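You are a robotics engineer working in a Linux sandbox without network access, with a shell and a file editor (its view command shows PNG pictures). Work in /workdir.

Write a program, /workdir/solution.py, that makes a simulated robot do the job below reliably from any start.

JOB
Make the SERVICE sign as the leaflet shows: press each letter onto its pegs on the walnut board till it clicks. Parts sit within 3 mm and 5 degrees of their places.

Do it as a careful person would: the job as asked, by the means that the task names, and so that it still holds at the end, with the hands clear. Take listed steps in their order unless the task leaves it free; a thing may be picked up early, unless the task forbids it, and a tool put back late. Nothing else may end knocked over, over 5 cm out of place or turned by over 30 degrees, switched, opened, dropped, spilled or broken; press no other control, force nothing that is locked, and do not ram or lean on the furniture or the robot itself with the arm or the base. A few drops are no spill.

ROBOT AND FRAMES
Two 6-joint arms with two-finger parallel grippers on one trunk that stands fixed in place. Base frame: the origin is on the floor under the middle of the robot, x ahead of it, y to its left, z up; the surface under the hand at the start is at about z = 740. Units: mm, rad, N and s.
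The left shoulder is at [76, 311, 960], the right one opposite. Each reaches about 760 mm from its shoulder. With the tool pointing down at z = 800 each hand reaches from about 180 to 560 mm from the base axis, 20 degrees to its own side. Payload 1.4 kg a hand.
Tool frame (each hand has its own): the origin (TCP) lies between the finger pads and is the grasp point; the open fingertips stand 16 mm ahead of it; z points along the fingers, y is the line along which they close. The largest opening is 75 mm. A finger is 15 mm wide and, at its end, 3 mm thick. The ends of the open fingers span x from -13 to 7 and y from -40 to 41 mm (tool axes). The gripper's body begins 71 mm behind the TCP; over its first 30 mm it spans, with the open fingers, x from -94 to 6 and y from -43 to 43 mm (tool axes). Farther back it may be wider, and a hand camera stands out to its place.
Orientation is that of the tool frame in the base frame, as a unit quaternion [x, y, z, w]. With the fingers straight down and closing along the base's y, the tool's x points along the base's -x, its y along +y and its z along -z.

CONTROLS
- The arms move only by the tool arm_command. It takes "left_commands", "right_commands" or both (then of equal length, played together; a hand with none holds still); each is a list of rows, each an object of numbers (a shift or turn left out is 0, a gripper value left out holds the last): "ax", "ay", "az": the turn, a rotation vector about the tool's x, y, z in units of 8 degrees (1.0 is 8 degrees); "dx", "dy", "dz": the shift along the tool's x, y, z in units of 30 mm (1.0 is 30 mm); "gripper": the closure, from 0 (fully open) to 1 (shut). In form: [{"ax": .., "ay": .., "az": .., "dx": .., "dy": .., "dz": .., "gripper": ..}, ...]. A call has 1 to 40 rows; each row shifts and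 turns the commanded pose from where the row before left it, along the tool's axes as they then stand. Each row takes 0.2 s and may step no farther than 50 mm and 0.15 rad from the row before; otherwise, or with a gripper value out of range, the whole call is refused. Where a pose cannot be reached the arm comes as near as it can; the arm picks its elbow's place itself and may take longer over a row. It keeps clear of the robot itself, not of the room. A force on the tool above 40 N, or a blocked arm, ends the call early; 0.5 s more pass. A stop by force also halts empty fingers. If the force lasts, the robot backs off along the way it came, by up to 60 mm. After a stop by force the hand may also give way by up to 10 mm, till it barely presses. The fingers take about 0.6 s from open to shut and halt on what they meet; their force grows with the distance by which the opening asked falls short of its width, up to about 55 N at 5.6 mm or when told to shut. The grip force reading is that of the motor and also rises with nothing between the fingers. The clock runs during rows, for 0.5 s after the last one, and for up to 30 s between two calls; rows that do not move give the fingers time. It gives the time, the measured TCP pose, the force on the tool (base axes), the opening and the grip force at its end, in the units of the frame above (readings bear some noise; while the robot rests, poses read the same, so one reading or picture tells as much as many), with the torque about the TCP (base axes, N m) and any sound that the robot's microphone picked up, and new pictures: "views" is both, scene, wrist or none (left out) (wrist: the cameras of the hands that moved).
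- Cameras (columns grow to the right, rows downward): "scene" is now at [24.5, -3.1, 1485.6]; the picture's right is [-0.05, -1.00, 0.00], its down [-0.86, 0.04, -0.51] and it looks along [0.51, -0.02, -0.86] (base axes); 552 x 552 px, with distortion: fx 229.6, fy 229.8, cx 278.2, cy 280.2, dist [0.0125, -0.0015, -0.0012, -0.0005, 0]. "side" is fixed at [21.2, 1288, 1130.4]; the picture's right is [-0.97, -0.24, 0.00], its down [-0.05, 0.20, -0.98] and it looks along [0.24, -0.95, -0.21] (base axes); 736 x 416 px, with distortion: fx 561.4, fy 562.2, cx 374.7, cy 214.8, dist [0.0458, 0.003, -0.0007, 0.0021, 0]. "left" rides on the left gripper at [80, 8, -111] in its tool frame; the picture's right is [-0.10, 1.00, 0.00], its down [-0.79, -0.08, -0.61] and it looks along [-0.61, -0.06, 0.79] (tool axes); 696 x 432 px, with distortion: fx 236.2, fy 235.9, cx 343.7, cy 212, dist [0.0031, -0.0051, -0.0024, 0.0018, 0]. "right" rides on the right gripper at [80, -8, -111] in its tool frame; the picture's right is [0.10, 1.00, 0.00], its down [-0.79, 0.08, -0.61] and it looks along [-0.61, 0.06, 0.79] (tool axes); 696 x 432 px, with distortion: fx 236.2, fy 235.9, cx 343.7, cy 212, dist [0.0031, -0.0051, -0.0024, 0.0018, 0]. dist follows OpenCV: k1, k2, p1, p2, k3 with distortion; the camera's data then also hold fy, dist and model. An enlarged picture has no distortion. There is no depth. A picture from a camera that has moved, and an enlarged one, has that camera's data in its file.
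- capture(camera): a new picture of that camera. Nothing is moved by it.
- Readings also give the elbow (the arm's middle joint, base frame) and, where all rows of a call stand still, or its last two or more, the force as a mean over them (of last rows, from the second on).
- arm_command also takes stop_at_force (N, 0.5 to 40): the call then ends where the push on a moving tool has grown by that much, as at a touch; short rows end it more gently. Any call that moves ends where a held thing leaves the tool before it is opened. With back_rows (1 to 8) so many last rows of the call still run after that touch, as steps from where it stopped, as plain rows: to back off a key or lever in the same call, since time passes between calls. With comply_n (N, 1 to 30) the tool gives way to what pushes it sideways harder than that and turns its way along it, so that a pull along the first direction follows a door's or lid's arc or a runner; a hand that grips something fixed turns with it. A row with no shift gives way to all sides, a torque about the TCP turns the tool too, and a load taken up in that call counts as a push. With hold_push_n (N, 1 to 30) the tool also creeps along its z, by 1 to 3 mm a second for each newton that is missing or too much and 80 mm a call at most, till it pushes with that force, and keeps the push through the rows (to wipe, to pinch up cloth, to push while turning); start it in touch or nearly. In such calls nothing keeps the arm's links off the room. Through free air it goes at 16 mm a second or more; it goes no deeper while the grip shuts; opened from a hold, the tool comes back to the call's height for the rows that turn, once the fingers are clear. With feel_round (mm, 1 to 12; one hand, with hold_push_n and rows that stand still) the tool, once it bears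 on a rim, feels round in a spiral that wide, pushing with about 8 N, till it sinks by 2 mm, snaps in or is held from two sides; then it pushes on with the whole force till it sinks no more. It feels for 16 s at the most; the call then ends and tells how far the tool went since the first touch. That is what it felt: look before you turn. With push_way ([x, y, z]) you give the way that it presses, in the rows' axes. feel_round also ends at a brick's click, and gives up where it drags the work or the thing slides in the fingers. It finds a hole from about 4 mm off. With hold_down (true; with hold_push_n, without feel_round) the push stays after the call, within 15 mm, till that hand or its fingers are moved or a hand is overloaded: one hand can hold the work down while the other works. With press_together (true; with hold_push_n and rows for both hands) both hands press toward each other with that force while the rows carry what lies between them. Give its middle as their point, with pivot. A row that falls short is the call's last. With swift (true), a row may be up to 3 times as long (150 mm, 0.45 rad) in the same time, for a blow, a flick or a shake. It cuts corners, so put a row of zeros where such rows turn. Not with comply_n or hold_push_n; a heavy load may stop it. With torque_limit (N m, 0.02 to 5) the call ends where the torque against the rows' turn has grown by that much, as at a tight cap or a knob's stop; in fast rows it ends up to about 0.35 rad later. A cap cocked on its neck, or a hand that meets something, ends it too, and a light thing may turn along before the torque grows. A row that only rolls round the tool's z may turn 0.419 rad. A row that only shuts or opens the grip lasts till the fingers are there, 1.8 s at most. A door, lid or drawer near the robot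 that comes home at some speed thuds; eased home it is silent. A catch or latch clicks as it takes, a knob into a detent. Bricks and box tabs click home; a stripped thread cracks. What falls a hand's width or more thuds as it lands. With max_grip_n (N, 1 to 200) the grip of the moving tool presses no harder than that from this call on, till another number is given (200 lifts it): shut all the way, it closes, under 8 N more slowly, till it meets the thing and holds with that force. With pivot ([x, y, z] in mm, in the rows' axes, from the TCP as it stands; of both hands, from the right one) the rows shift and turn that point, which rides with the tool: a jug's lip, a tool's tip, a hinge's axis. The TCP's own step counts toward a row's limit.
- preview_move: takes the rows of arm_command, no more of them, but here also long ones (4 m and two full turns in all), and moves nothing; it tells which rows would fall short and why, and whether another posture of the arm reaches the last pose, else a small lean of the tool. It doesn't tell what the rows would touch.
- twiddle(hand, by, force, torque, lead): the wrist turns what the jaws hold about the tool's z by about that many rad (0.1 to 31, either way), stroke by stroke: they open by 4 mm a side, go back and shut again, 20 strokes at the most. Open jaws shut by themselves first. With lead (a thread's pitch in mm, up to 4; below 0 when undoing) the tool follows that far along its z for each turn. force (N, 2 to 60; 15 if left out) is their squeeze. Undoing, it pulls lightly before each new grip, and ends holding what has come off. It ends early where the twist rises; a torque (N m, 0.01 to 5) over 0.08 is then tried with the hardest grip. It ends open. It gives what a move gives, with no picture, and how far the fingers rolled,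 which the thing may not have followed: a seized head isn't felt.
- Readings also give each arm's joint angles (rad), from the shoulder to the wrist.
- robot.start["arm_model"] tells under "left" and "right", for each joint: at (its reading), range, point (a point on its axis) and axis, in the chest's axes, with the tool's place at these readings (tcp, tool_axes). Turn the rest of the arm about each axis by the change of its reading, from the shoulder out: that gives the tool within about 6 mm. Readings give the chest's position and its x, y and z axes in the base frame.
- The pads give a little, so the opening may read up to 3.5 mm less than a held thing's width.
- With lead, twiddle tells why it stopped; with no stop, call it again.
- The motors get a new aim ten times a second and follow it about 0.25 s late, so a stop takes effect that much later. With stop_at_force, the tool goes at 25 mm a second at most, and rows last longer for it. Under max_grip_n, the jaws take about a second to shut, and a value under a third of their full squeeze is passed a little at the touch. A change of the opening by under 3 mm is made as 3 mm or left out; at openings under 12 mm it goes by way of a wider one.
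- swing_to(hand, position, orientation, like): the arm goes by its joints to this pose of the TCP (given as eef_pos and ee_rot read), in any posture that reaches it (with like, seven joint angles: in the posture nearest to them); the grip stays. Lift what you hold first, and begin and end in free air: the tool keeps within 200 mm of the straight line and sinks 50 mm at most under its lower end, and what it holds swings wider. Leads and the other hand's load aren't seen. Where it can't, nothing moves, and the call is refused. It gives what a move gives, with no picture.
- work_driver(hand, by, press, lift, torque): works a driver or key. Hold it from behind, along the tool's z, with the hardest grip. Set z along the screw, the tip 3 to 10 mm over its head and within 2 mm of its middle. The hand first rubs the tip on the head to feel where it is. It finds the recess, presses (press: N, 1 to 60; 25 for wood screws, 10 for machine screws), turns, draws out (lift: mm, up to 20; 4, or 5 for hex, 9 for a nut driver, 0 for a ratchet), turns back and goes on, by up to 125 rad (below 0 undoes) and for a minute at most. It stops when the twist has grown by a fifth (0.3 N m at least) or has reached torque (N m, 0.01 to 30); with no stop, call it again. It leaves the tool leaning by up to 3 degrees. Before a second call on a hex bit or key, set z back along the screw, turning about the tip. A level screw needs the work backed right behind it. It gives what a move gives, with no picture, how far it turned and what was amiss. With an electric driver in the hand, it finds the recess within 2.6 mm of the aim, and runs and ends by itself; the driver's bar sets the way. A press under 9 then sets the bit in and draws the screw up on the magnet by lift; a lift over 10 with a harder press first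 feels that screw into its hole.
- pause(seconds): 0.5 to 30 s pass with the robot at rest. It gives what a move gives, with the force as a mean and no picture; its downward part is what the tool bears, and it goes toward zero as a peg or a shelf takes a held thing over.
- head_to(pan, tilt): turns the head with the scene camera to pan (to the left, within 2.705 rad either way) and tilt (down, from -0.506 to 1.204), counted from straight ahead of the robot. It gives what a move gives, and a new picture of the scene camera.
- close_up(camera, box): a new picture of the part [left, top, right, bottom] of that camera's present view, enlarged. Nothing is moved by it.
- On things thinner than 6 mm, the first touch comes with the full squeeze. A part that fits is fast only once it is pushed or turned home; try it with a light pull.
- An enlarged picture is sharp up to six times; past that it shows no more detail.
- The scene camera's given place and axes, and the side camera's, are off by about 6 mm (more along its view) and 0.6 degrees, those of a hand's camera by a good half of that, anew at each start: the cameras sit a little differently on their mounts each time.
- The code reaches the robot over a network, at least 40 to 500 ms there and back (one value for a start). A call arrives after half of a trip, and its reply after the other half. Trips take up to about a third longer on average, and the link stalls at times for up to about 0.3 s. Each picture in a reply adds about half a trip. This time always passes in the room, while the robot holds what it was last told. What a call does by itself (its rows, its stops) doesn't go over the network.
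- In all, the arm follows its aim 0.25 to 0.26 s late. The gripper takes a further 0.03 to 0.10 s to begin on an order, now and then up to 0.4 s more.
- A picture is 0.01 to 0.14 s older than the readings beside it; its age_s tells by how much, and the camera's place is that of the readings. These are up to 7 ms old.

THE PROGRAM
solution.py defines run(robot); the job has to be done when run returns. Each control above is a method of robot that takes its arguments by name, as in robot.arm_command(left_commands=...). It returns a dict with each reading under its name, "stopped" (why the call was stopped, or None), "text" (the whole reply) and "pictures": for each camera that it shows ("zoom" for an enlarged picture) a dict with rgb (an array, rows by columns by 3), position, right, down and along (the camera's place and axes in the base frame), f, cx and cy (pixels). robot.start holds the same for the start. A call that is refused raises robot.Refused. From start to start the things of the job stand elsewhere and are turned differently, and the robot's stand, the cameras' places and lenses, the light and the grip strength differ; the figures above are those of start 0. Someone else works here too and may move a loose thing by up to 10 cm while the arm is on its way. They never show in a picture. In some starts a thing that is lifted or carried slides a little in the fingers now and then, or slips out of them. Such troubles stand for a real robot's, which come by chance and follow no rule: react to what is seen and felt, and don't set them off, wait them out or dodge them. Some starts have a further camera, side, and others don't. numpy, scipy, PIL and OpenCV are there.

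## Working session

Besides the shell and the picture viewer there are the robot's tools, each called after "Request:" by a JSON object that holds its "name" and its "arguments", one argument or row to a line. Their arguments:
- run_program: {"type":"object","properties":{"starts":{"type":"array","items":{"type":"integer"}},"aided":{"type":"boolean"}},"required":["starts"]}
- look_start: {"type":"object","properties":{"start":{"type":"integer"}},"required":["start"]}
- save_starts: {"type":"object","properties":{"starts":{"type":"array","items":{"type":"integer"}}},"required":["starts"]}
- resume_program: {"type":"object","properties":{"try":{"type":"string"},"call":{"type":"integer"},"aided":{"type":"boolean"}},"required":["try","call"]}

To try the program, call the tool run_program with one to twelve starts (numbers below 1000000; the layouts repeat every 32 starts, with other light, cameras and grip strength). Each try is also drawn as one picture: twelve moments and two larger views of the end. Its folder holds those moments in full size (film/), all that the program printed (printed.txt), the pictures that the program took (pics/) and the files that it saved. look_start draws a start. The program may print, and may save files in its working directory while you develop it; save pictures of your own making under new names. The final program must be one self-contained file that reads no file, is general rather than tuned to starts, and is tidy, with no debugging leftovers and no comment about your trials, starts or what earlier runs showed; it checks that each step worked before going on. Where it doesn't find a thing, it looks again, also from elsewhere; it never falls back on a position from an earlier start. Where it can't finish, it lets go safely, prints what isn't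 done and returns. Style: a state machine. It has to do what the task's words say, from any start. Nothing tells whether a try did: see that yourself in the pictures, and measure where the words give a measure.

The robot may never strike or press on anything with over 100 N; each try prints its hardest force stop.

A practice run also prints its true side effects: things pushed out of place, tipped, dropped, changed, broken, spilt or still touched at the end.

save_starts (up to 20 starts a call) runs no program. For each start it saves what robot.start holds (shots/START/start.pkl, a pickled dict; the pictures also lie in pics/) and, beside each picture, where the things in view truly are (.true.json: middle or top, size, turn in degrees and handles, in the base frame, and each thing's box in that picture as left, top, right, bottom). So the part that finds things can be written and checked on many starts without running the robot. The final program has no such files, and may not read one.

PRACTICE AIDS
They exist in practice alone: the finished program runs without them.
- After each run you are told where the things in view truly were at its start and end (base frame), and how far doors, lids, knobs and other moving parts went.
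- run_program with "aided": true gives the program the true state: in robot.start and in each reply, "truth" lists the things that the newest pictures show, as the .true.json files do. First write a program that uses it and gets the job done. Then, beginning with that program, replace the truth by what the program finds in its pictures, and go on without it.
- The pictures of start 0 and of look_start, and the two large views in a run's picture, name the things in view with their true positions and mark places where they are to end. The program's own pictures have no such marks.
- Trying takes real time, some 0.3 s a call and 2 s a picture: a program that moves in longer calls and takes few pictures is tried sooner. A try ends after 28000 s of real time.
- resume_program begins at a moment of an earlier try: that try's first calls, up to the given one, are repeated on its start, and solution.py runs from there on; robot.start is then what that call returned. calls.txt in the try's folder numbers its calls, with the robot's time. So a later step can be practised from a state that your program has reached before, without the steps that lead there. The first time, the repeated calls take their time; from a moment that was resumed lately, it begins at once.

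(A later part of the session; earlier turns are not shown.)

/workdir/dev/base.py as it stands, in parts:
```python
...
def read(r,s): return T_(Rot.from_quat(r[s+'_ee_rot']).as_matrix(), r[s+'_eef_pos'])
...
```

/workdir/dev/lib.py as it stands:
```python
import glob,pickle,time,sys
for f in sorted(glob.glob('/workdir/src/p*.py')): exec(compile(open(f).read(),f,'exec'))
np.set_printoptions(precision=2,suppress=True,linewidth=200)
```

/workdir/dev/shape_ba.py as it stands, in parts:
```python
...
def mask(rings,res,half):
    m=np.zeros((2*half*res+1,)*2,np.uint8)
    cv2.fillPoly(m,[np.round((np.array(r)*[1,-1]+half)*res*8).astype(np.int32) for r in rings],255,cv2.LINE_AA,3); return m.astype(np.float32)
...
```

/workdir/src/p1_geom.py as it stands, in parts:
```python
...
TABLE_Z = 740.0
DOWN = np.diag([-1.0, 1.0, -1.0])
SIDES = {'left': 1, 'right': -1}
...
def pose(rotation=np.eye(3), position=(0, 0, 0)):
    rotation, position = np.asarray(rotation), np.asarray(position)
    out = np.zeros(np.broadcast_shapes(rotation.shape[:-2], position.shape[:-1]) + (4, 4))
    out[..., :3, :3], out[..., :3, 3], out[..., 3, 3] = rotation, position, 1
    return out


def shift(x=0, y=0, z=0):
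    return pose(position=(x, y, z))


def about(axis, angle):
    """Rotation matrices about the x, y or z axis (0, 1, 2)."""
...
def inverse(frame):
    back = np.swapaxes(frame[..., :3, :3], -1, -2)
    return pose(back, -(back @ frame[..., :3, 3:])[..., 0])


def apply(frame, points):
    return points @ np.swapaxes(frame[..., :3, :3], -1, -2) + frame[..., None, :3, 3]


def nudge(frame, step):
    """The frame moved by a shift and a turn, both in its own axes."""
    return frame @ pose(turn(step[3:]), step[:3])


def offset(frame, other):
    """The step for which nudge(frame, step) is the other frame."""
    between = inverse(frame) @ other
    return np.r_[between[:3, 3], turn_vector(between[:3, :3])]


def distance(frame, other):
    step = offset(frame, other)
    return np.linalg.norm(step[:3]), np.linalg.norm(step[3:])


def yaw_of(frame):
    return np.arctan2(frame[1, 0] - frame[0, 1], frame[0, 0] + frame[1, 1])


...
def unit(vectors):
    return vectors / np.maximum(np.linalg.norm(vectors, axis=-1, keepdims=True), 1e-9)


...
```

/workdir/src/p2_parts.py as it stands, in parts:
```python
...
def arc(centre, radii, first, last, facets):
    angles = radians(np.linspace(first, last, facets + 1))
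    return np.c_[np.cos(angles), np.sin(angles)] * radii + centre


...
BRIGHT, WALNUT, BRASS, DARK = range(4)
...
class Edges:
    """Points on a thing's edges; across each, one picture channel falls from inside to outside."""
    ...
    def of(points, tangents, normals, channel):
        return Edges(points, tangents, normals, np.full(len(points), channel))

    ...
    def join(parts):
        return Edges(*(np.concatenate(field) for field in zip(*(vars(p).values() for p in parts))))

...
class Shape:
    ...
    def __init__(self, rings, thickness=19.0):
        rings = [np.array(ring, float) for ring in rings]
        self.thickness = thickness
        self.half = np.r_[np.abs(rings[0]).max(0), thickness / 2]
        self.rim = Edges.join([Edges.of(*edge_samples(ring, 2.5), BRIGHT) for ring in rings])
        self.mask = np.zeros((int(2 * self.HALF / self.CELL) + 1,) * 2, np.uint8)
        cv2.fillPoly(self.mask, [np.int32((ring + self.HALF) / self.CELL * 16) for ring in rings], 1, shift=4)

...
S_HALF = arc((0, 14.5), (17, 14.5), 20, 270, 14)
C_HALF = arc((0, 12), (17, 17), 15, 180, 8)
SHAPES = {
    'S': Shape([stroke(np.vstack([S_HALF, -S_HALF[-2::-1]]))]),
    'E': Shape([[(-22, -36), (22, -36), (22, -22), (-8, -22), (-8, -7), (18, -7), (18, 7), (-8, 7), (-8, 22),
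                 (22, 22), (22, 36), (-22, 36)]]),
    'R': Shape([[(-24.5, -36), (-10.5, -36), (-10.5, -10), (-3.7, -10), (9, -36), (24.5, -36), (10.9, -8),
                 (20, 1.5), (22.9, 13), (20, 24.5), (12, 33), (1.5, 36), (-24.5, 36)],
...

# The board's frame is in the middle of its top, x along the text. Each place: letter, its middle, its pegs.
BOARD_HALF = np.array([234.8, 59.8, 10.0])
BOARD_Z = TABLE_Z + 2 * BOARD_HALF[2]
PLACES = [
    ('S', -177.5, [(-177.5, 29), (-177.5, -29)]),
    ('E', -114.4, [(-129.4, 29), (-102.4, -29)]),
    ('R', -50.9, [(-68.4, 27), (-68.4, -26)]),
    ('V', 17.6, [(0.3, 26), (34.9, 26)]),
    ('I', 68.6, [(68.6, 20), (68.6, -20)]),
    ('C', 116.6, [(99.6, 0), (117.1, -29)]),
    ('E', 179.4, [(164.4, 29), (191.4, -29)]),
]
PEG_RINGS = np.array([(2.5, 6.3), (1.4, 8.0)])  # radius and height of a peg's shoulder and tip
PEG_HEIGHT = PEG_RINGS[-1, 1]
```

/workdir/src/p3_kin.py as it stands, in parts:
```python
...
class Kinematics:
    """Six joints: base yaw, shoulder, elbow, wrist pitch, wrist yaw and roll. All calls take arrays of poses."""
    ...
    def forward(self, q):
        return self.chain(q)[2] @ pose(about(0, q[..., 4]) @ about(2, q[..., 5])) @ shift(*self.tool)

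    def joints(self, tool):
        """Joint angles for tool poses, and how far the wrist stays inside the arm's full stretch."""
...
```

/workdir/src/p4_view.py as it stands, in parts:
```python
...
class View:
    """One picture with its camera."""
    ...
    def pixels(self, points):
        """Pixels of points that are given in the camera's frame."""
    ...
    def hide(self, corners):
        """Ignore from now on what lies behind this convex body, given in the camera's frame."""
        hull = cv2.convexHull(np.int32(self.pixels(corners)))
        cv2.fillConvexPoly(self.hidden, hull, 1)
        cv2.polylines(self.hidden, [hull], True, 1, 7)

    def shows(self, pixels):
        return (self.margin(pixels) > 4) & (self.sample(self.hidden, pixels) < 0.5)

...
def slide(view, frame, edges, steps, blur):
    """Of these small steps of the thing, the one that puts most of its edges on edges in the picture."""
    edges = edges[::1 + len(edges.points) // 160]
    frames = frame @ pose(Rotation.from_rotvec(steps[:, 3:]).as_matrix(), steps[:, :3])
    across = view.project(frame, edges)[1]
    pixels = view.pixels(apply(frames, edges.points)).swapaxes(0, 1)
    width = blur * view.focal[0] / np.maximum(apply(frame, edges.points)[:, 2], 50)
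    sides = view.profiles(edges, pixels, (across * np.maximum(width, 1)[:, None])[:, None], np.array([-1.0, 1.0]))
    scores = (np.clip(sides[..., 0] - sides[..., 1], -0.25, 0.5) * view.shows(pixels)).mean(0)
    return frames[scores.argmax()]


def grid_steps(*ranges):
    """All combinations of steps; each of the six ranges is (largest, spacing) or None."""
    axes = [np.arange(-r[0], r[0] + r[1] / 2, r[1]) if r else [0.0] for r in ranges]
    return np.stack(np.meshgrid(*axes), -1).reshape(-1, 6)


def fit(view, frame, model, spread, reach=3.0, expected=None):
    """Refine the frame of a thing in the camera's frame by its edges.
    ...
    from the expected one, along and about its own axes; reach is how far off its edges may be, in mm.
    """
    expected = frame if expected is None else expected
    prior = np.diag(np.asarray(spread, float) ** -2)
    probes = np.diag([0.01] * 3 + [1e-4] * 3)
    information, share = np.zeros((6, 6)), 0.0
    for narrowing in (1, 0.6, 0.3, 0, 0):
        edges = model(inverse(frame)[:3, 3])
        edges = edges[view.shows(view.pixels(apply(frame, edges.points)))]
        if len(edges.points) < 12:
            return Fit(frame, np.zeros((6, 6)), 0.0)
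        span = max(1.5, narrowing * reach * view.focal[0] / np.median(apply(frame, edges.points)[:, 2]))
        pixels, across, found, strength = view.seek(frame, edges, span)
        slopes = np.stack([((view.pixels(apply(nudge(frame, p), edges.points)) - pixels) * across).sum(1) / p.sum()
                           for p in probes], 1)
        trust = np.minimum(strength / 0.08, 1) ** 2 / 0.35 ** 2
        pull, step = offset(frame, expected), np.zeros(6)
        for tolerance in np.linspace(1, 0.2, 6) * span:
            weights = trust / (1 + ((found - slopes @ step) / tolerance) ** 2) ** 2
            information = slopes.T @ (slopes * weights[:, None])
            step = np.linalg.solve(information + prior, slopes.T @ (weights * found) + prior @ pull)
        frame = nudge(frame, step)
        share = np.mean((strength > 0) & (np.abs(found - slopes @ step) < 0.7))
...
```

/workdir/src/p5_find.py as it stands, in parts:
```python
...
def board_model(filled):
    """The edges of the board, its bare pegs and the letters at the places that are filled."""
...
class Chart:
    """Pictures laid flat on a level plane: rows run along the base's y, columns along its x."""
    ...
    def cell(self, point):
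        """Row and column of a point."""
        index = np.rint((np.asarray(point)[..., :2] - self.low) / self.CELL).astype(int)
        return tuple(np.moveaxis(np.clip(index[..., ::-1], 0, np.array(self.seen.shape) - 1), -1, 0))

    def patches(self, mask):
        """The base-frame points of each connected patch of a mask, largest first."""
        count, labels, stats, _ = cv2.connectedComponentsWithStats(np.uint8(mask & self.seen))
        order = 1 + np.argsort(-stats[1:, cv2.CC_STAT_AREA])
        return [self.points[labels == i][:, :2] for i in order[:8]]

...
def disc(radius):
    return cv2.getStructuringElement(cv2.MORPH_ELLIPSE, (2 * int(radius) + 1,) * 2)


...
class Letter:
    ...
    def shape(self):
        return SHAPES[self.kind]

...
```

```bash
cd /workdir; python3 - <<'E'
p='src/p2_parts.py'; s=open(p).read()
a=s.index("# The board's frame is")
s=s[:a]+'''# The board's frame is in the middle of its top, x along the text. Each place: letter, its middle, its pegs.
BOARD_HALF = np.array([234.7, 59.75, 10.0])
BOARD_Z = TABLE_Z + 2 * BOARD_HALF[2]
PLACES = [
    ('S', -177.3, [(-177.3, 29), (-177.3, -29)]),
    ('E', -114.2, [(-129.2, 29), (-102.2, -29)]),
    ('R', -50.75, [(-68.25, 27), (-68.25, -26)]),
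    ('V', 17.55, [(0.3, 26), (34.8, 26)]),
    ('I', 68.5, [(68.5, 20), (68.5, -20)]),
    ('C', 117.0, [(99.5, 0), (117.0, -29)]),
    ('E', 179.15, [(164.15, 29), (191.15, -29)]),
]
PEG_HEIGHT = 8.0
PEG_RINGS = np.array([(2.4, 6.15), (1.7, 7.4)])  # radius and height at the foot and the top of a peg's cap


'''
s=s.replace("C_HALF = arc((0, 12), (17, 17), 15, 180, 8)","C_HALF = arc((0, 12), (17.5, 17), 15, 180, 8)")
open(p,'w').write(s)
E
cat > src/p6_arm.py <<'E'
# ---------------------------------------------------------------- the arms

OPEN = 75.0
FINGER_EDGE = np.array([(-21.8, 0, -3), (-5.3, 0, 16.1), (6, 0, 16), (6, 2.7, 16), (6, 7.5, -11), (6, 11.2, -20)])
FINGER_PROFILE = np.array([(6, 3, 16), (-5.3, 3, 16), (6, 5, 4), (-16, 5, 4), (6, 8, -10), (-27, 8, -10),
                           (6, 13, -25), (-34, 13, -25)])  # x, thickness, z


def finger_corners(opening):
    """Corner points of each of the two fingers, in the tool's frame."""
    one = np.vstack([FINGER_PROFILE * (1, 0, 1), FINGER_PROFILE]) + (0, opening / 2, 0)
    return one, one * (1, -1, 1)


def finger_edges():
    """The outline of the open fingers as their hand camera sees it."""
    corners = FINGER_EDGE + (0, OPEN / 2, 0)
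    normals = [(0, -1, 0), (0, -1, 0), (0, 0, 1), (0, 1, 0), (0, 1, 0)]
    parts = []
    for a, b, normal, count in zip(corners, corners[1:], normals, (10, 5, 3, 10, 8)):
        points = a + np.outer((np.arange(count) + 1) / (count + 1), b - a)
        for mirror in ((1, 1, 1), (1, -1, 1)):
            tangents, outward = (np.tile(v * np.array(mirror), (count, 1)) for v in (unit(b - a), normal))
            parts.append(Edges.of(points * mirror, tangents, outward, DARK))
    return Edges.join(parts)


def eased(count):
    """Shares of a way in so many steps, starting and ending slowly."""
    t = np.arange(1, count + 1) / count
    return t - 0.7 * np.sin(2 * np.pi * t) / (2 * np.pi)


class Arm:
    """One arm with its camera, and a running estimate of how its readings differ from the truth.

    The estimate holds six joint zeros, a step of the arm's base and a step of the tool that is
    valid near the latest look only. All poses that go in and out are true ones, except for
    `reading` and `aim`.
    """
    LOCAL = np.r_[[1.5] * 3, radians([0.4] * 3)]
    SPREAD = np.r_[radians([1.2, 1.5, 1.5, 2, 2, 3]), 8, 8, 5, radians([0.4] * 3), LOCAL]

    def __init__(self, robot, side):
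        self.robot, self.side, self.reply = robot, side, robot.start
        self.kin = Kinematics(robot.start, side)
        self.aim = self.reading
        self.mount = inverse(self.reading) @ View(robot.start['pictures'][side]).pose
        self.errors, self.covariance = np.zeros(18), np.diag(self.SPREAD ** 2)
        self.looked_at = self.kin.joints(self.reading)[0]
        self.home = pose(about(2, 1.3 * SIDES[side]) @ DOWN, self.kin.base + (60, 220 * SIDES[side], 40))

    # -- readings

    @property
    def reading(self):
        rotation = Rotation.from_quat(self.reply[self.side + '_ee_rot']).as_matrix()
        return pose(rotation, self.reply[self.side + '_eef_pos'])

    @property
    def opening(self):
        return self.reply[self.side + '_opening']

    @property
    def tool(self):
        return self.tool_at(self.kin.joints(self.reading)[0], self.errors)

    def stand(self, errors):
        return nudge(shift(*self.kin.base), errors[6:12]) @ shift(*-self.kin.base)

    def tool_at(self, q, errors):
        return nudge(self.stand(errors) @ self.kin.forward(q + errors[:6]), errors[12:])

    def joints_for(self, tools):
        """Joint readings at true poses, and the least room left to a limit there, roughly in mm."""
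        local = inverse(nudge(np.eye(4), self.errors[12:]))
        q, stretch = self.kin.joints(inverse(self.stand(self.errors)) @ tools @ local)
        q = q - self.errors[:6]
        room = np.minimum(q - self.kin.limits[:, 0], self.kin.limits[:, 1] - q).min(-1)
        return q, np.minimum(np.minimum(stretch, 120 * (q[..., 2] - self.kin.crook - 0.15)), 150 * room)

    def reading_for(self, tools):
        return self.kin.forward(self.joints_for(tools)[0])

    # -- looking

    def picture(self, points=None, border=14):
        """A picture of the hand camera, enlarged to these base-frame points, with the fingers masked."""
        camera = self.tool @ self.mount
        box = None if points is None else self.lens.box(apply(inverse(camera), points), border)
        if box is None:
            view = View(self.robot.capture(camera=self.side)['pictures'][self.side])
        else:
            view = View(self.robot.close_up(camera=self.side, box=box)['pictures']['zoom'])
        view.pose = camera
        for finger in finger_corners(self.opening):
            view.hide(apply(inverse(self.mount), finger))
        return view

    @property
    def lens(self):
        return self.__dict__.setdefault('_lens', View(self.robot.start['pictures'][self.side]))

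    def find_fingers(self):
        """Measure where the camera sits on the hand, from the outline of the open fingers."""
        edges, nominal = finger_edges(), inverse(self.mount)
        box = self.lens.box(apply(nominal, edges.points), 26)
        view = View(self.robot.close_up(camera=self.side, box=box)['pictures']['zoom'])
        guess = slide(view, nominal, edges, grid_steps((9, 1), (8, 1), (9, 3), None, None, None), 1.0)
        result = fit(view, guess, lambda eye: edges, np.r_[2.5, 2.5, 3.5, radians([0.25] * 3)], 2.0, nominal)
        if result.share > 0.7:
            self.mount = inverse(result.frame)
        return result.share > 0.7

    def learn(self, result, believed, spread):
        """Take in a fit of a thing that is believed to be at a frame within a spread; returns its best frame."""
        q = self.kin.joints(self.reading)[0]
        keep = np.r_[np.ones(12), np.full(6, 0.98 * np.exp(-np.linalg.norm(q - self.looked_at) / 1.5))]
        self.looked_at, start = q, self.errors * keep
        covariance = self.covariance * np.outer(keep, keep) + np.diag((1 - keep ** 2) * self.SPREAD ** 2)
        doubt = np.diag(np.asarray(spread, float) ** 2)
        noise = doubt + np.linalg.inv(result.information + np.diag([1e-3] * 3 + [10.0] * 3))

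        def miss(errors):
            return offset(believed, self.tool_at(q, errors) @ self.mount @ result.frame)

        errors = start
        for _ in range(3):
            now = miss(errors)
            slopes = np.stack([(miss(errors + probe) - now) / 1e-5 for probe in 1e-5 * np.eye(18)], 1)
            gain = covariance @ slopes.T @ np.linalg.inv(slopes @ covariance @ slopes.T + noise)
            errors = start - gain @ (now + slopes @ (start - errors))
        self.errors, self.covariance = errors, (np.eye(18) - gain @ slopes) @ covariance
        return nudge(believed, doubt @ np.linalg.solve(noise, miss(errors)))

    # -- moving

    def follow(self, aims, opening=None, **options):
        """Send the arm through these aims, one row each. False if it was stopped or fell short."""
        rows = []
        for aim in aims:
            step = offset(self.aim, aim)
            values = np.r_[step[:3] / 30, np.degrees(step[3:]) / 8]
            rows.append(dict(zip(('dx', 'dy', 'dz', 'ax', 'ay', 'az'), values.tolist())))
            self.aim = aim
        if opening is not None:
            rows[0]['gripper'] = float(np.clip(1 - opening / OPEN, 0, 1))
        for first in range(0, len(rows), 40):
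            self.reply = self.robot.arm_command(**{self.side + '_commands': rows[first:first + 40]}, **options)
            if self.reply['stopped'] or 'out of reach' in self.reply['text']:
                break
        else:
            apart, twisted = distance(self.aim, self.reading)
            if apart < 25 and twisted < 0.1:
                return True
        self.aim = self.reading
        return False

    def line_to(self, aim, stride=25.0):
        step = offset(self.aim, aim)
        count = np.ceil(1.7 * max(np.linalg.norm(step[:3]) / stride, np.linalg.norm(step[3:]) / 0.13, 0.01))
        return [nudge(self.aim, share * step) for share in eased(int(count))]

    def corrected(self, target, gain=1.0):
        """The aim, changed by as much as the tool is off this target."""
        step = gain * offset(self.reading, self.reading_for(target))
        return nudge(self.aim, step)

    def move(self, target, stride=25.0, **options):
        return self.follow(self.line_to(self.corrected(target), stride), **options)

    def settle(self, target, tolerance, tries=6):
        """Work the tool onto a target against the joints' friction."""
        for _ in range(tries):
            apart, twisted = distance(self.tool, target)
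            if apart < tolerance and twisted < tolerance / 60:
                return True
            if not self.move(target):
                break
        return False

    def grip(self, opening):
        return self.follow([self.aim] * 2, opening)


E
cat > src/p7_plan.py <<'E'
# ---------------------------------------------------------------- planning

HOVER = 55.0       # height over a grip from which the hand looks, and at which letters travel
FLOOR = 3.0        # the fingertips stay this far above the underside of a letter
PITCHES = (-24, -12, 0, 10, 20, 28, 35, 42, 48)
TURN_OVER = (-28, 44)


@dataclass(frozen=True)
class Grip:
    """Where the fingers meet a letter, in its frame, and the direction in which they close."""
    x: float
    y: float
    degrees: float
    width: float
    cost: float = 0.0
    presses: bool = False
    gap: float = 9.0

    @property
    def opening(self):
        return min(self.width + 2 * self.gap, OPEN)

    @property
    def tight(self):
        return self.width > OPEN - 8

    def tool(self, thickness, flipped, pitch):
        """The tool's pose in the letter's frame, with the fingers leaning away from the camera by pitch."""
        lean = about(1, -radians(pitch)) @ DOWN
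        x, z = np.meshgrid(np.linspace(0, 1, 12), np.linspace(-14, 16, 31))
        pad = np.stack([6 - x * (11.3 + 0.86 * (16 - z)), 0 * x, z], -1).reshape(-1, 3) @ lean.T
        height = FLOOR - thickness - pad[:, 2].min()
        touching = pad[pad[:, 2] + height < 0, 0]
        heading = pose(about(2, radians(self.degrees - 90 + 180 * flipped)), (self.x, self.y, 0))
        return heading @ pose(lean, (-touching.mean(), 0, height))


LENGTHWISE = Grip(0, 0, 90, 72, 1.5)
GRIPS = {
    'S': [Grip(0, 14.5, 34, 46, 0, True), Grip(0, -14.5, 34, 46, 0, True), LENGTHWISE],
    'E': [Grip(-2, 0, 0, 40, 0, True), LENGTHWISE],
    'R': [Grip(-1, 13, 0, 47.5, 0, True), Grip(-4.3, 16.6, -45, 56, 0.5), LENGTHWISE],
    'V': [Grip(15.5, 19, -14.8, 14, 0, True, 5), Grip(-15.5, 19, 14.8, 14, 0, True, 5)],
    'I': [Grip(0, 0, 0, 14, 0, True), LENGTHWISE],
    'C': [Grip(-17.5, 0, 0, 14, 0, True), LENGTHWISE],
    'lying I': [Grip(0, 0, 0, 19), LENGTHWISE],
}


@dataclass
class Hold:
    """A way to hold a letter: the tool's pose in the letter's frame."""
    arm: Arm
    grip: Grip
    flipped: bool
    pitch: float
    tool: np.ndarray


@dataclass
class Leg:
    """One pick of a letter; it ends on the table at `stage` or, without one, on the board or turned over."""
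    hold: Hold
    stage: np.ndarray = None


def hand_points(side, opening):
    """Points on the hand in the tool's frame, each with the room that it needs."""
    fingers = np.vstack(finger_corners(opening))
    body = [(x, y, z) for x, z in ((-60, -42), (-94, -60), (6, -60), (-94, -100), (6, -100), (-94, -140))
            for y in (-45, -15, 15, 45)]
    camera = [(x, 8 * SIDES[side] + y, z) for x, z in ((64, -103), (86, -103), (99, -117), (80, -131))
              for y in (-22, 0, 22)]
    return np.vstack([fingers, body, camera]), np.r_[[2.0] * len(fingers), [6.0] * (len(body) + len(camera))]


class Room:
    """Boxes that the arms keep clear of."""

    def __init__(self, boxes):
        self.backs = inverse(np.array([frame for frame, _ in boxes]))
        self.halves = np.array([half for _, half in boxes])

    def gaps(self, points):
        local = np.einsum('bij,...j->...bi', self.backs[:, :3, :3], points) + self.backs[:, :3, 3]
        beyond = np.abs(local) - self.halves
        return (np.linalg.norm(np.maximum(beyond, 0), axis=-1) + np.minimum(beyond.max(-1), 0)).min(-1)

    def clearance(self, arm, tools, opening, load=np.zeros((0, 3))):
        """For each tool pose, the least spare room round the arm, the hand and points of its load."""
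        points, needs = hand_points(arm.side, opening)
        spare = self.gaps(apply(tools, np.vstack([points, load]))) - np.r_[needs, [3.0] * len(load)]
        elbow, joint, link = arm.kin.chain(arm.joints_for(tools)[0] + arm.errors[:6])
        wrist = apply(link, np.array([(0, 0, 0), (-50, 0, -10), (-100, 0, 0)]))
        limbs = np.concatenate([wrist, np.stack([joint, (joint + elbow) / 2], -2)], -2)
        return np.minimum(spare.min(-1), self.gaps(apply(arm.stand(arm.errors), limbs)).min(-1) - 48)


def raised(frame, height):
    return shift(z=height) @ frame


def reach_cost(arm, tools, hover):
    room = np.minimum(arm.joints_for(tools)[1], arm.joints_for(raised(tools, hover))[1])
    return np.where(room > 4, 0.6 * np.exp(-np.abs(room) / 10), np.inf)


class Planner:
    """Finds the cheapest chain of picks that brings a letter to its place, or turns it over."""
    STEP_COST = 1.0

    def __init__(self, arms, room, letter, goal):
        """goal is the letter's frame when it is home, or None if it is to be turned over."""
        self.room, self.letter, self.goal = room, letter, goal
        self.holds = [Hold(arm, grip, flipped, pitch, grip.tool(letter.shape.thickness, flipped, pitch))
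                      for arm in arms for grip in GRIPS[letter.kind] for flipped in (False, True) for pitch in PITCHES]
        self.effort = np.array([self.STEP_COST + hold.grip.cost + (hold.pitch / 60) ** 2 for hold in self.holds])

    def sweep(self, hold, last):
        """The tool's poses in the letter's frame that a pick with this hold takes in."""
        if last and self.goal is None:
            return np.array([hold.grip.tool(self.letter.shape.thickness, hold.flipped, pitch) for pitch in TURN_OVER])
        return hold.tool[None]

    def is_clear(self, hold, frame, last=False, hover=HOVER, opening=None):
        tools = frame @ self.sweep(hold, last)
        way = np.concatenate([raised(tools, height) for height in np.linspace(0, hover, 4)])
        return self.room.clearance(hold.arm, way, opening or hold.grip.opening).min() > 0

    def ending(self, hold):
        """What it costs to do the last pick with this hold."""
        if self.goal is None:
            return 0 if hold.grip.tight and hold.pitch == 20 else np.inf
        if not hold.grip.presses or not self.is_clear(hold, self.goal, True, 30, hold.grip.width + 8):
            return np.inf
        return reach_cost(hold.arm, self.goal @ hold.tool, 30) + (hold.pitch / 26) ** 4

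    def costs(self, frames, last, usable):
        table = np.full((len(frames), len(self.holds)), np.inf)
        for k in np.flatnonzero(usable):
            hold = self.holds[k]
            table[:, k] = reach_cost(hold.arm, frames[:, None] @ self.sweep(hold, last), HOVER).max(1)
        return table

    def first_leg(self, stages, stage_costs):
        """The next pick, and the cost of the whole chain; stages are frames at which the letter may be set down."""
        ending = np.array([self.ending(hold) for hold in self.holds])
        frames = np.concatenate([self.letter.frame[None], stages])
        final = self.costs(frames, True, np.isfinite(ending)) + ending + self.effort
        for k in np.argsort(final[0]):
            if final[0, k] > 2 * self.STEP_COST or self.is_clear(self.holds[k], frames[0], True):
                break
            final[0, k] = np.inf
        if final[0].min() <= 2 * self.STEP_COST:
            return Leg(self.holds[final[0].argmin()]), final[0].min()
        reach = self.costs(frames, False, np.ones(len(self.holds)))
        parking = np.r_[np.inf, stage_costs]
        for _ in range(600):
            chain, cost = self.cheapest(final, reach, parking)
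            if not np.isfinite(cost):
                break
            blocked = [(i, k, last) for i, k, last in chain if not self.is_clear(self.holds[k], frames[i], last)]
            if not blocked:
                return Leg(self.holds[chain[0][1]], frames[chain[1][0]] if len(chain) > 1 else None), cost
            for i, k, last in blocked:
                (final if last else reach)[i, k] = np.inf
        return None, np.inf

    def cheapest(self, final, reach, parking):
        """The best chain of up to three picks, as (frame, hold, whether last) at each pick and set-down."""
        levels = [(final, None)]
        for _ in range(2):
            onward = reach + (levels[-1][0].min(1) + parking)[:, None]
            levels.append((reach + onward.min(0) + self.effort, onward.argmin(0)))
        best = int(np.argmin([table[0].min() for table, _ in levels]))
        chain, at = [], 0
        for table, stage in levels[best::-1]:
            k = table[at].argmin()
            chain.append((at, k, stage is None))
            if stage is not None:
                at = stage[k]
                chain.append((at, k, False))
        return chain, levels[best][0][0].min()


def free_path(arm, room, target, opening, load=np.zeros((0, 3))):
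    """Tool poses from here to the target: straight in the joints, or bowed up and out to clear things."""
    start, end = arm.joints_for(arm.tool)[0], arm.joints_for(target)[0]
    probe = arm.kin.forward(start + np.linspace(0, 1, 21)[:, None] * (end - start))
    steps = np.array([distance(a, b) for a, b in zip(probe, probe[1:])]).max(0) * 20
    best, best_spare = None, -np.inf
    for up, out in sorted(((u, o) for u in (0, 15, 35, 70, 120) for o in (0, -40, 40, 90, 150)), key=np.linalg.norm):
        count = int(1.7 * max((steps[0] + np.pi * np.hypot(up, out)) / 46, steps[1] / 0.135)) + 2
        shares = np.r_[0, np.sort(np.r_[eased(count), np.linspace(0.02, 0.98, 25)])]
        bow = pose(position=np.sin(np.pi * shares)[:, None] * (out, 0, up))
        tools = bow @ arm.tool_at(start + shares[:, None] * (end - start), arm.errors)
        gap, play = room.clearance(arm, tools, opening, load), arm.joints_for(tools)[1]
        wanted = np.minimum(np.interp(shares, (0, 0.2, 0.8, 1), (gap[0] - 1, 8, 8, gap[-1] - 1)), 8)
        spare = min((gap - wanted).min(), 5 * (play.min() - min(play[0] - 0.5, play[-1] - 0.5, 3)))
        if spare > best_spare:
            best, best_spare = tools[np.searchsorted(shares, eased(count))], spare
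        if spare >= 0:
            break
    return best, best_spare


E
cat > /tmp/a.py <<'E'
exec(open('dev/lib.py').read())
from matplotlib.path import Path
E
python3 /tmp/a.py 2>&1 | tail -1; python3 - <<'E'
exec(open('/workdir/dev/lib.py').read())
import cv2
# draw pad bands of each grip on the letters
ims=[]
for k,gs in GRIPS.items():
    sh=SHAPES[k]; im=cv2.cvtColor(sh.mask[::-1]*160,cv2.COLOR_GRAY2BGR)
    for g,col in zip(gs,[(0,0,255),(0,255,0),(255,128,0),(0,255,255)]):
        T=g.tool(sh.thickness,False,0)
        for f in finger_corners(g.width):
            p=apply(T,f[[2,3,11,10]]); cv2.polylines(im,[np.int32((p[:,:2]*[1,-1]+64)*4)],True,col,1)
    ims.append(im[70:-70,100:-100])
cv2.imwrite('/workdir/view/a.png',np.vstack([np.hstack(ims[:4]),np.hstack(ims[4:]+[ims[0]*0])]))
E
```

```text
ModuleNotFoundError: No module named 'matplotlib'
```

View /workdir/view/a.png

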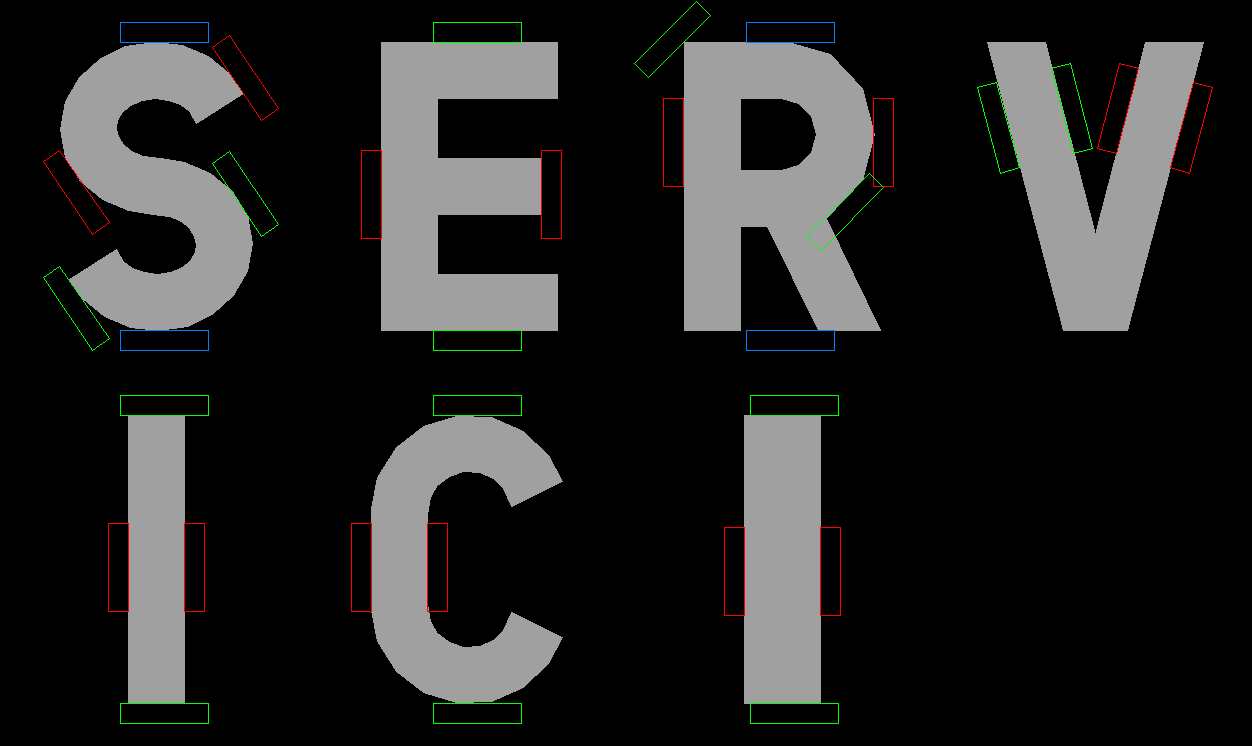

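```bash
cd /workdir; python3 - <<'E'
p='src/p7_plan.py'; s=open(p).read()
a=s.index("LENGTHWISE ="); b=s.index("@dataclass\nclass Hold")
s=s[:a]+'''GRIPS = {
    'S': [Grip(-0.3, 15, 32, 46, 0, True), Grip(0.3, -15, 32, 46, 0, True), Grip(0, 0, 90, 72, 1.5)],
    'E': [Grip(-2, 0, 0, 40, 0, True), Grip(0, 0, 90, 72, 1.5)],
    'R': [Grip(-0.8, 13, 0, 47.4, 0, True), Grip(-16, 0, 90, 72, 1.5)],
    'V': [Grip(16.8, 24, -14.7, 14, 0, True, 4.5), Grip(-16.8, 24, 14.7, 14, 0, True, 4.5), Grip(10, 0, 90, 72, 2)],
    'I': [Grip(0, 0, 0, 14, 0, True), Grip(0, 0, 90, 72, 1.5)],
    'C': [Grip(-17.5, 0, 0, 14, 0, True), Grip(0, 0, 90, 71.6, 1.5)],
    'lying I': [Grip(0, 0, 0, 19), Grip(0, 0, 90, 72, 1.5)],
}


'''+s[b:]
open(p,'w').write(s)
p='src/p4_view.py'; s=open(p).read()
s=s.replace('''    edges = edges[::1 + len(edges.points) // 160]
    frames = frame @ pose(Rotation.from_rotvec(steps[:, 3:]).as_matrix(), steps[:, :3])
''','''    edges = edges[view.shows(view.pixels(apply(frame, edges.points)))]
    if len(edges.points) < 12:
        return frame
    edges = edges[::1 + len(edges.points) // 200]
    pivot = shift(*edges.points.mean(0))
    frames = frame @ pivot @ pose(Rotation.from_rotvec(steps[:, 3:]).as_matrix(), steps[:, :3]) @ inverse(pivot)
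''')
s=s.replace("def grid_steps(*ranges):",'def grid_steps(x=None, y=None, z=None, roll=None, pitch=None, yaw=None):').replace('''each of the six ranges is (largest, spacing) or None."""
    axes = [np.arange(-r[0], r[0] + r[1] / 2, r[1]) if r else [0.0] for r in ranges]''','''each range is given as (largest, spacing)."""
    axes = [np.arange(-r[0], r[0] + r[1] / 2, r[1]) if r else [0.0] for r in (x, y, z, roll, pitch, yaw)]''')
open(p,'w').write(s)
p='src/p6_arm.py'; s=open(p).read()
s=s.replace("grid_steps((9, 1), (8, 1), (9, 3), None, None, None)","grid_steps((9, 1), (8, 1), (9, 3))")
s=s.replace('''    @property
    def lens(self):
        return self.__dict__.setdefault('_lens', View(self.robot.start['pictures'][self.side]))

''','').replace('''        self.mount = inverse(self.reading) @ View(robot.start['pictures'][side]).pose
''','''        self.lens = View(robot.start['pictures'][side] if side in robot.start['pictures']
                         else robot.capture(camera=side)['pictures'][side])
        self.mount = inverse(self.reading) @ self.lens.pose
''')
open(p,'w').write(s)
p='src/p5_find.py'; s=open(p).read()
s=s.replace('''    @property
    def middle(self):
        return self.frame[:3, 3]
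''','''    @property
    def middle(self):
        return self.frame[:3, 3]

    @property
    def box(self):
        return self.frame @ shift(z=-self.shape.half[2]), self.shape.half
''')
s+='''def find_leaflet(chart):
    """The box round the leaflet, which leans back from its foot on the table. None if there is none."""
    light = -chart.channels[..., DARK]
    mask = np.uint8(light > np.median(light[chart.seen]) + 0.4)
    mask = cv2.morphologyEx(cv2.morphologyEx(mask, cv2.MORPH_CLOSE, disc(1)), cv2.MORPH_OPEN, disc(2))
    for patch in chart.patches(mask > 0):
        columns = np.unique(patch[:, 1])
        foot = np.array([(patch[patch[:, 1] == y, 0].min(), y) for y in columns])
        best = np.zeros(len(foot), bool)
        for slope in np.linspace(-0.6, 0.6, 121):
            depth = foot[:, 0] - slope * foot[:, 1]
            on_line = np.abs(depth - np.sort(depth)[len(depth) // 3]) < 4
            best = on_line if on_line.sum() > best.sum() else best
        if best.sum() > 100 and abs(np.ptp(foot[best, 1]) - 2 * LEAFLET_HALF[1]) < 110:
            slope, depth = np.polyfit(foot[best, 1], foot[best, 0], 1)
            y = (foot[best, 1].min() + foot[best, 1].max()) / 2
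            frame = pose(about(2, -np.arctan(slope)) @ about(1, LEAFLET_LEAN), (depth + slope * y, y, TABLE_Z))
            if np.ptp(patch[:, 0]) > 60 and frame[0, 3] > 450:
                return frame @ shift(LEAFLET_HALF[0] - 6, 0, LEAFLET_HALF[2]), LEAFLET_HALF + (0, 15, 10)
    return None


def find_table(chart):
    """Mask of the chart's cells that have the colour of the bare table top."""
    colour = cv2.blur(chart.channels, (3, 3))
    middle = np.abs(chart.points[..., 1]) < 400
    usual = np.median(colour[middle & chart.seen], 0)
    alike = (np.abs(colour - usual)[..., [WALNUT, DARK]] < (0.2, 0.5)).all(-1) & chart.seen
    return cv2.morphologyEx(np.uint8(alike), cv2.MORPH_CLOSE, disc(2)) > 0


def track_letter(view, frame, shape, steps, spread):
    """Fit of a letter that should be near this frame in the camera's frame."""
    guess = slide(view, frame, shape.rim, steps, 2.0)
    return fit(view, guess, shape.edges, spread, 3.0, frame)


def track_board(view, frame, filled, slack):
    """Fit of the board that should be within slack (mm) of this frame in the camera's frame."""
    model, spread = board_model(filled), np.r_[[slack] * 3, [slack / 300] * 3]
    edges = model(inverse(frame)[:3, 3])
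    steps = grid_steps((slack, slack / 6), (slack, slack / 8), (slack / 2, slack / 2), yaw=(slack / 160, slack / 1000))
    guess = slide(view, frame, edges, steps, 1.5 + slack / 8)
    if slack > 10:
        guess = fit(view, guess, lambda eye: edges[edges.channels != BRASS], spread, slack / 3).frame
        guess = slide(view, guess, edges, grid_steps((slack, 1.0), (4, 2)), 1.5)
    return fit(view, guess, model, spread, 3.0)


'''
open(p,'w').write(s)
p='src/p2_parts.py'; s=open(p).read()
s=s.rstrip('\n')+'''
LEAFLET_HALF, LEAFLET_LEAN = np.array([30.0, 215.0, 155.0]), radians(30)
STAND = (shift(42, 0, 826), np.array([127.0, 444.0, 35.0]))  # the robot's own base plate


'''
s=s.replace("        self.mask = np.zeros(","        self.corners = (np.array(list(np.ndindex(2, 2, 2))) * 2 - (1, 1, 2)) * self.half\n        self.mask = np.zeros(")
open(p,'w').write(s)
E
cat > /tmp/a.py <<'E'
exec(open('dev/lib.py').read())
out=[]
for i in range(12):
    P=pickle.load(open(f'runs/012_start{i}/survey.pkl','rb')); V=[View(p) for p in P]
    ch=Chart(V,(150,-720),(1000,720),TABLE_Z)
    t0=time.time(); lf=find_leaflet(ch); tb=find_table(ch)
    im=np.uint8(np.clip((ch.channels[...,0]/.2)**2,0,255)); im=np.dstack([im,im,im]); im[tb,1]=150
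    if lf is not None:
        F=lf[0]@shift(-LEAFLET_HALF[0]+6,0,-LEAFLET_HALF[2]); print(i,F[:3,3],np.degrees(yaw_of(F)).round(),round(time.time()-t0,2))
        a=[ch.cell(p)[::-1] for p in apply(F,np.array([(0,-215,0),(0,215,0)]))]; cv2.line(im,tuple(map(int,a[0])),tuple(map(int,a[1])),(0,0,255),2)
    else: print(i,None)
    out.append(cv2.resize(im.transpose(1,0,2)[::-1,::-1],None,fx=.6,fy=.6,interpolation=cv2.INTER_AREA))
cv2.imwrite('view/a.png',np.vstack([np.hstack(out[i:i+3]) for i in range(0,12,3)]))
E
python3 /tmp/a.py
```

```text
0 [691.4  31.  740. ] -9.0 0.04
1 [ 677.42 -178.    740.  ] 8.0 0.03
2 [689.06 -84.   740.  ] 3.0 0.03
3 [681.42 -77.   740.  ] -2.0 0.03
4 [759.19 -55.   740.  ] 2.0 0.03
5 [ 749.92 -110.    740.  ] -5.0 0.03
6 [718.51  35.   740.  ] -5.0 0.03
7 [691.77 -52.   740.  ] -2.0 0.03
8 [ 695.59 -122.    740.  ] 1.0 0.03
9 [692.06  11.   740.  ] -8.0 0.03
10 [718.44 104.   740.  ] 6.0 0.03
11 [ 682.45 -124.    740.  ] 6.0 0.03
```

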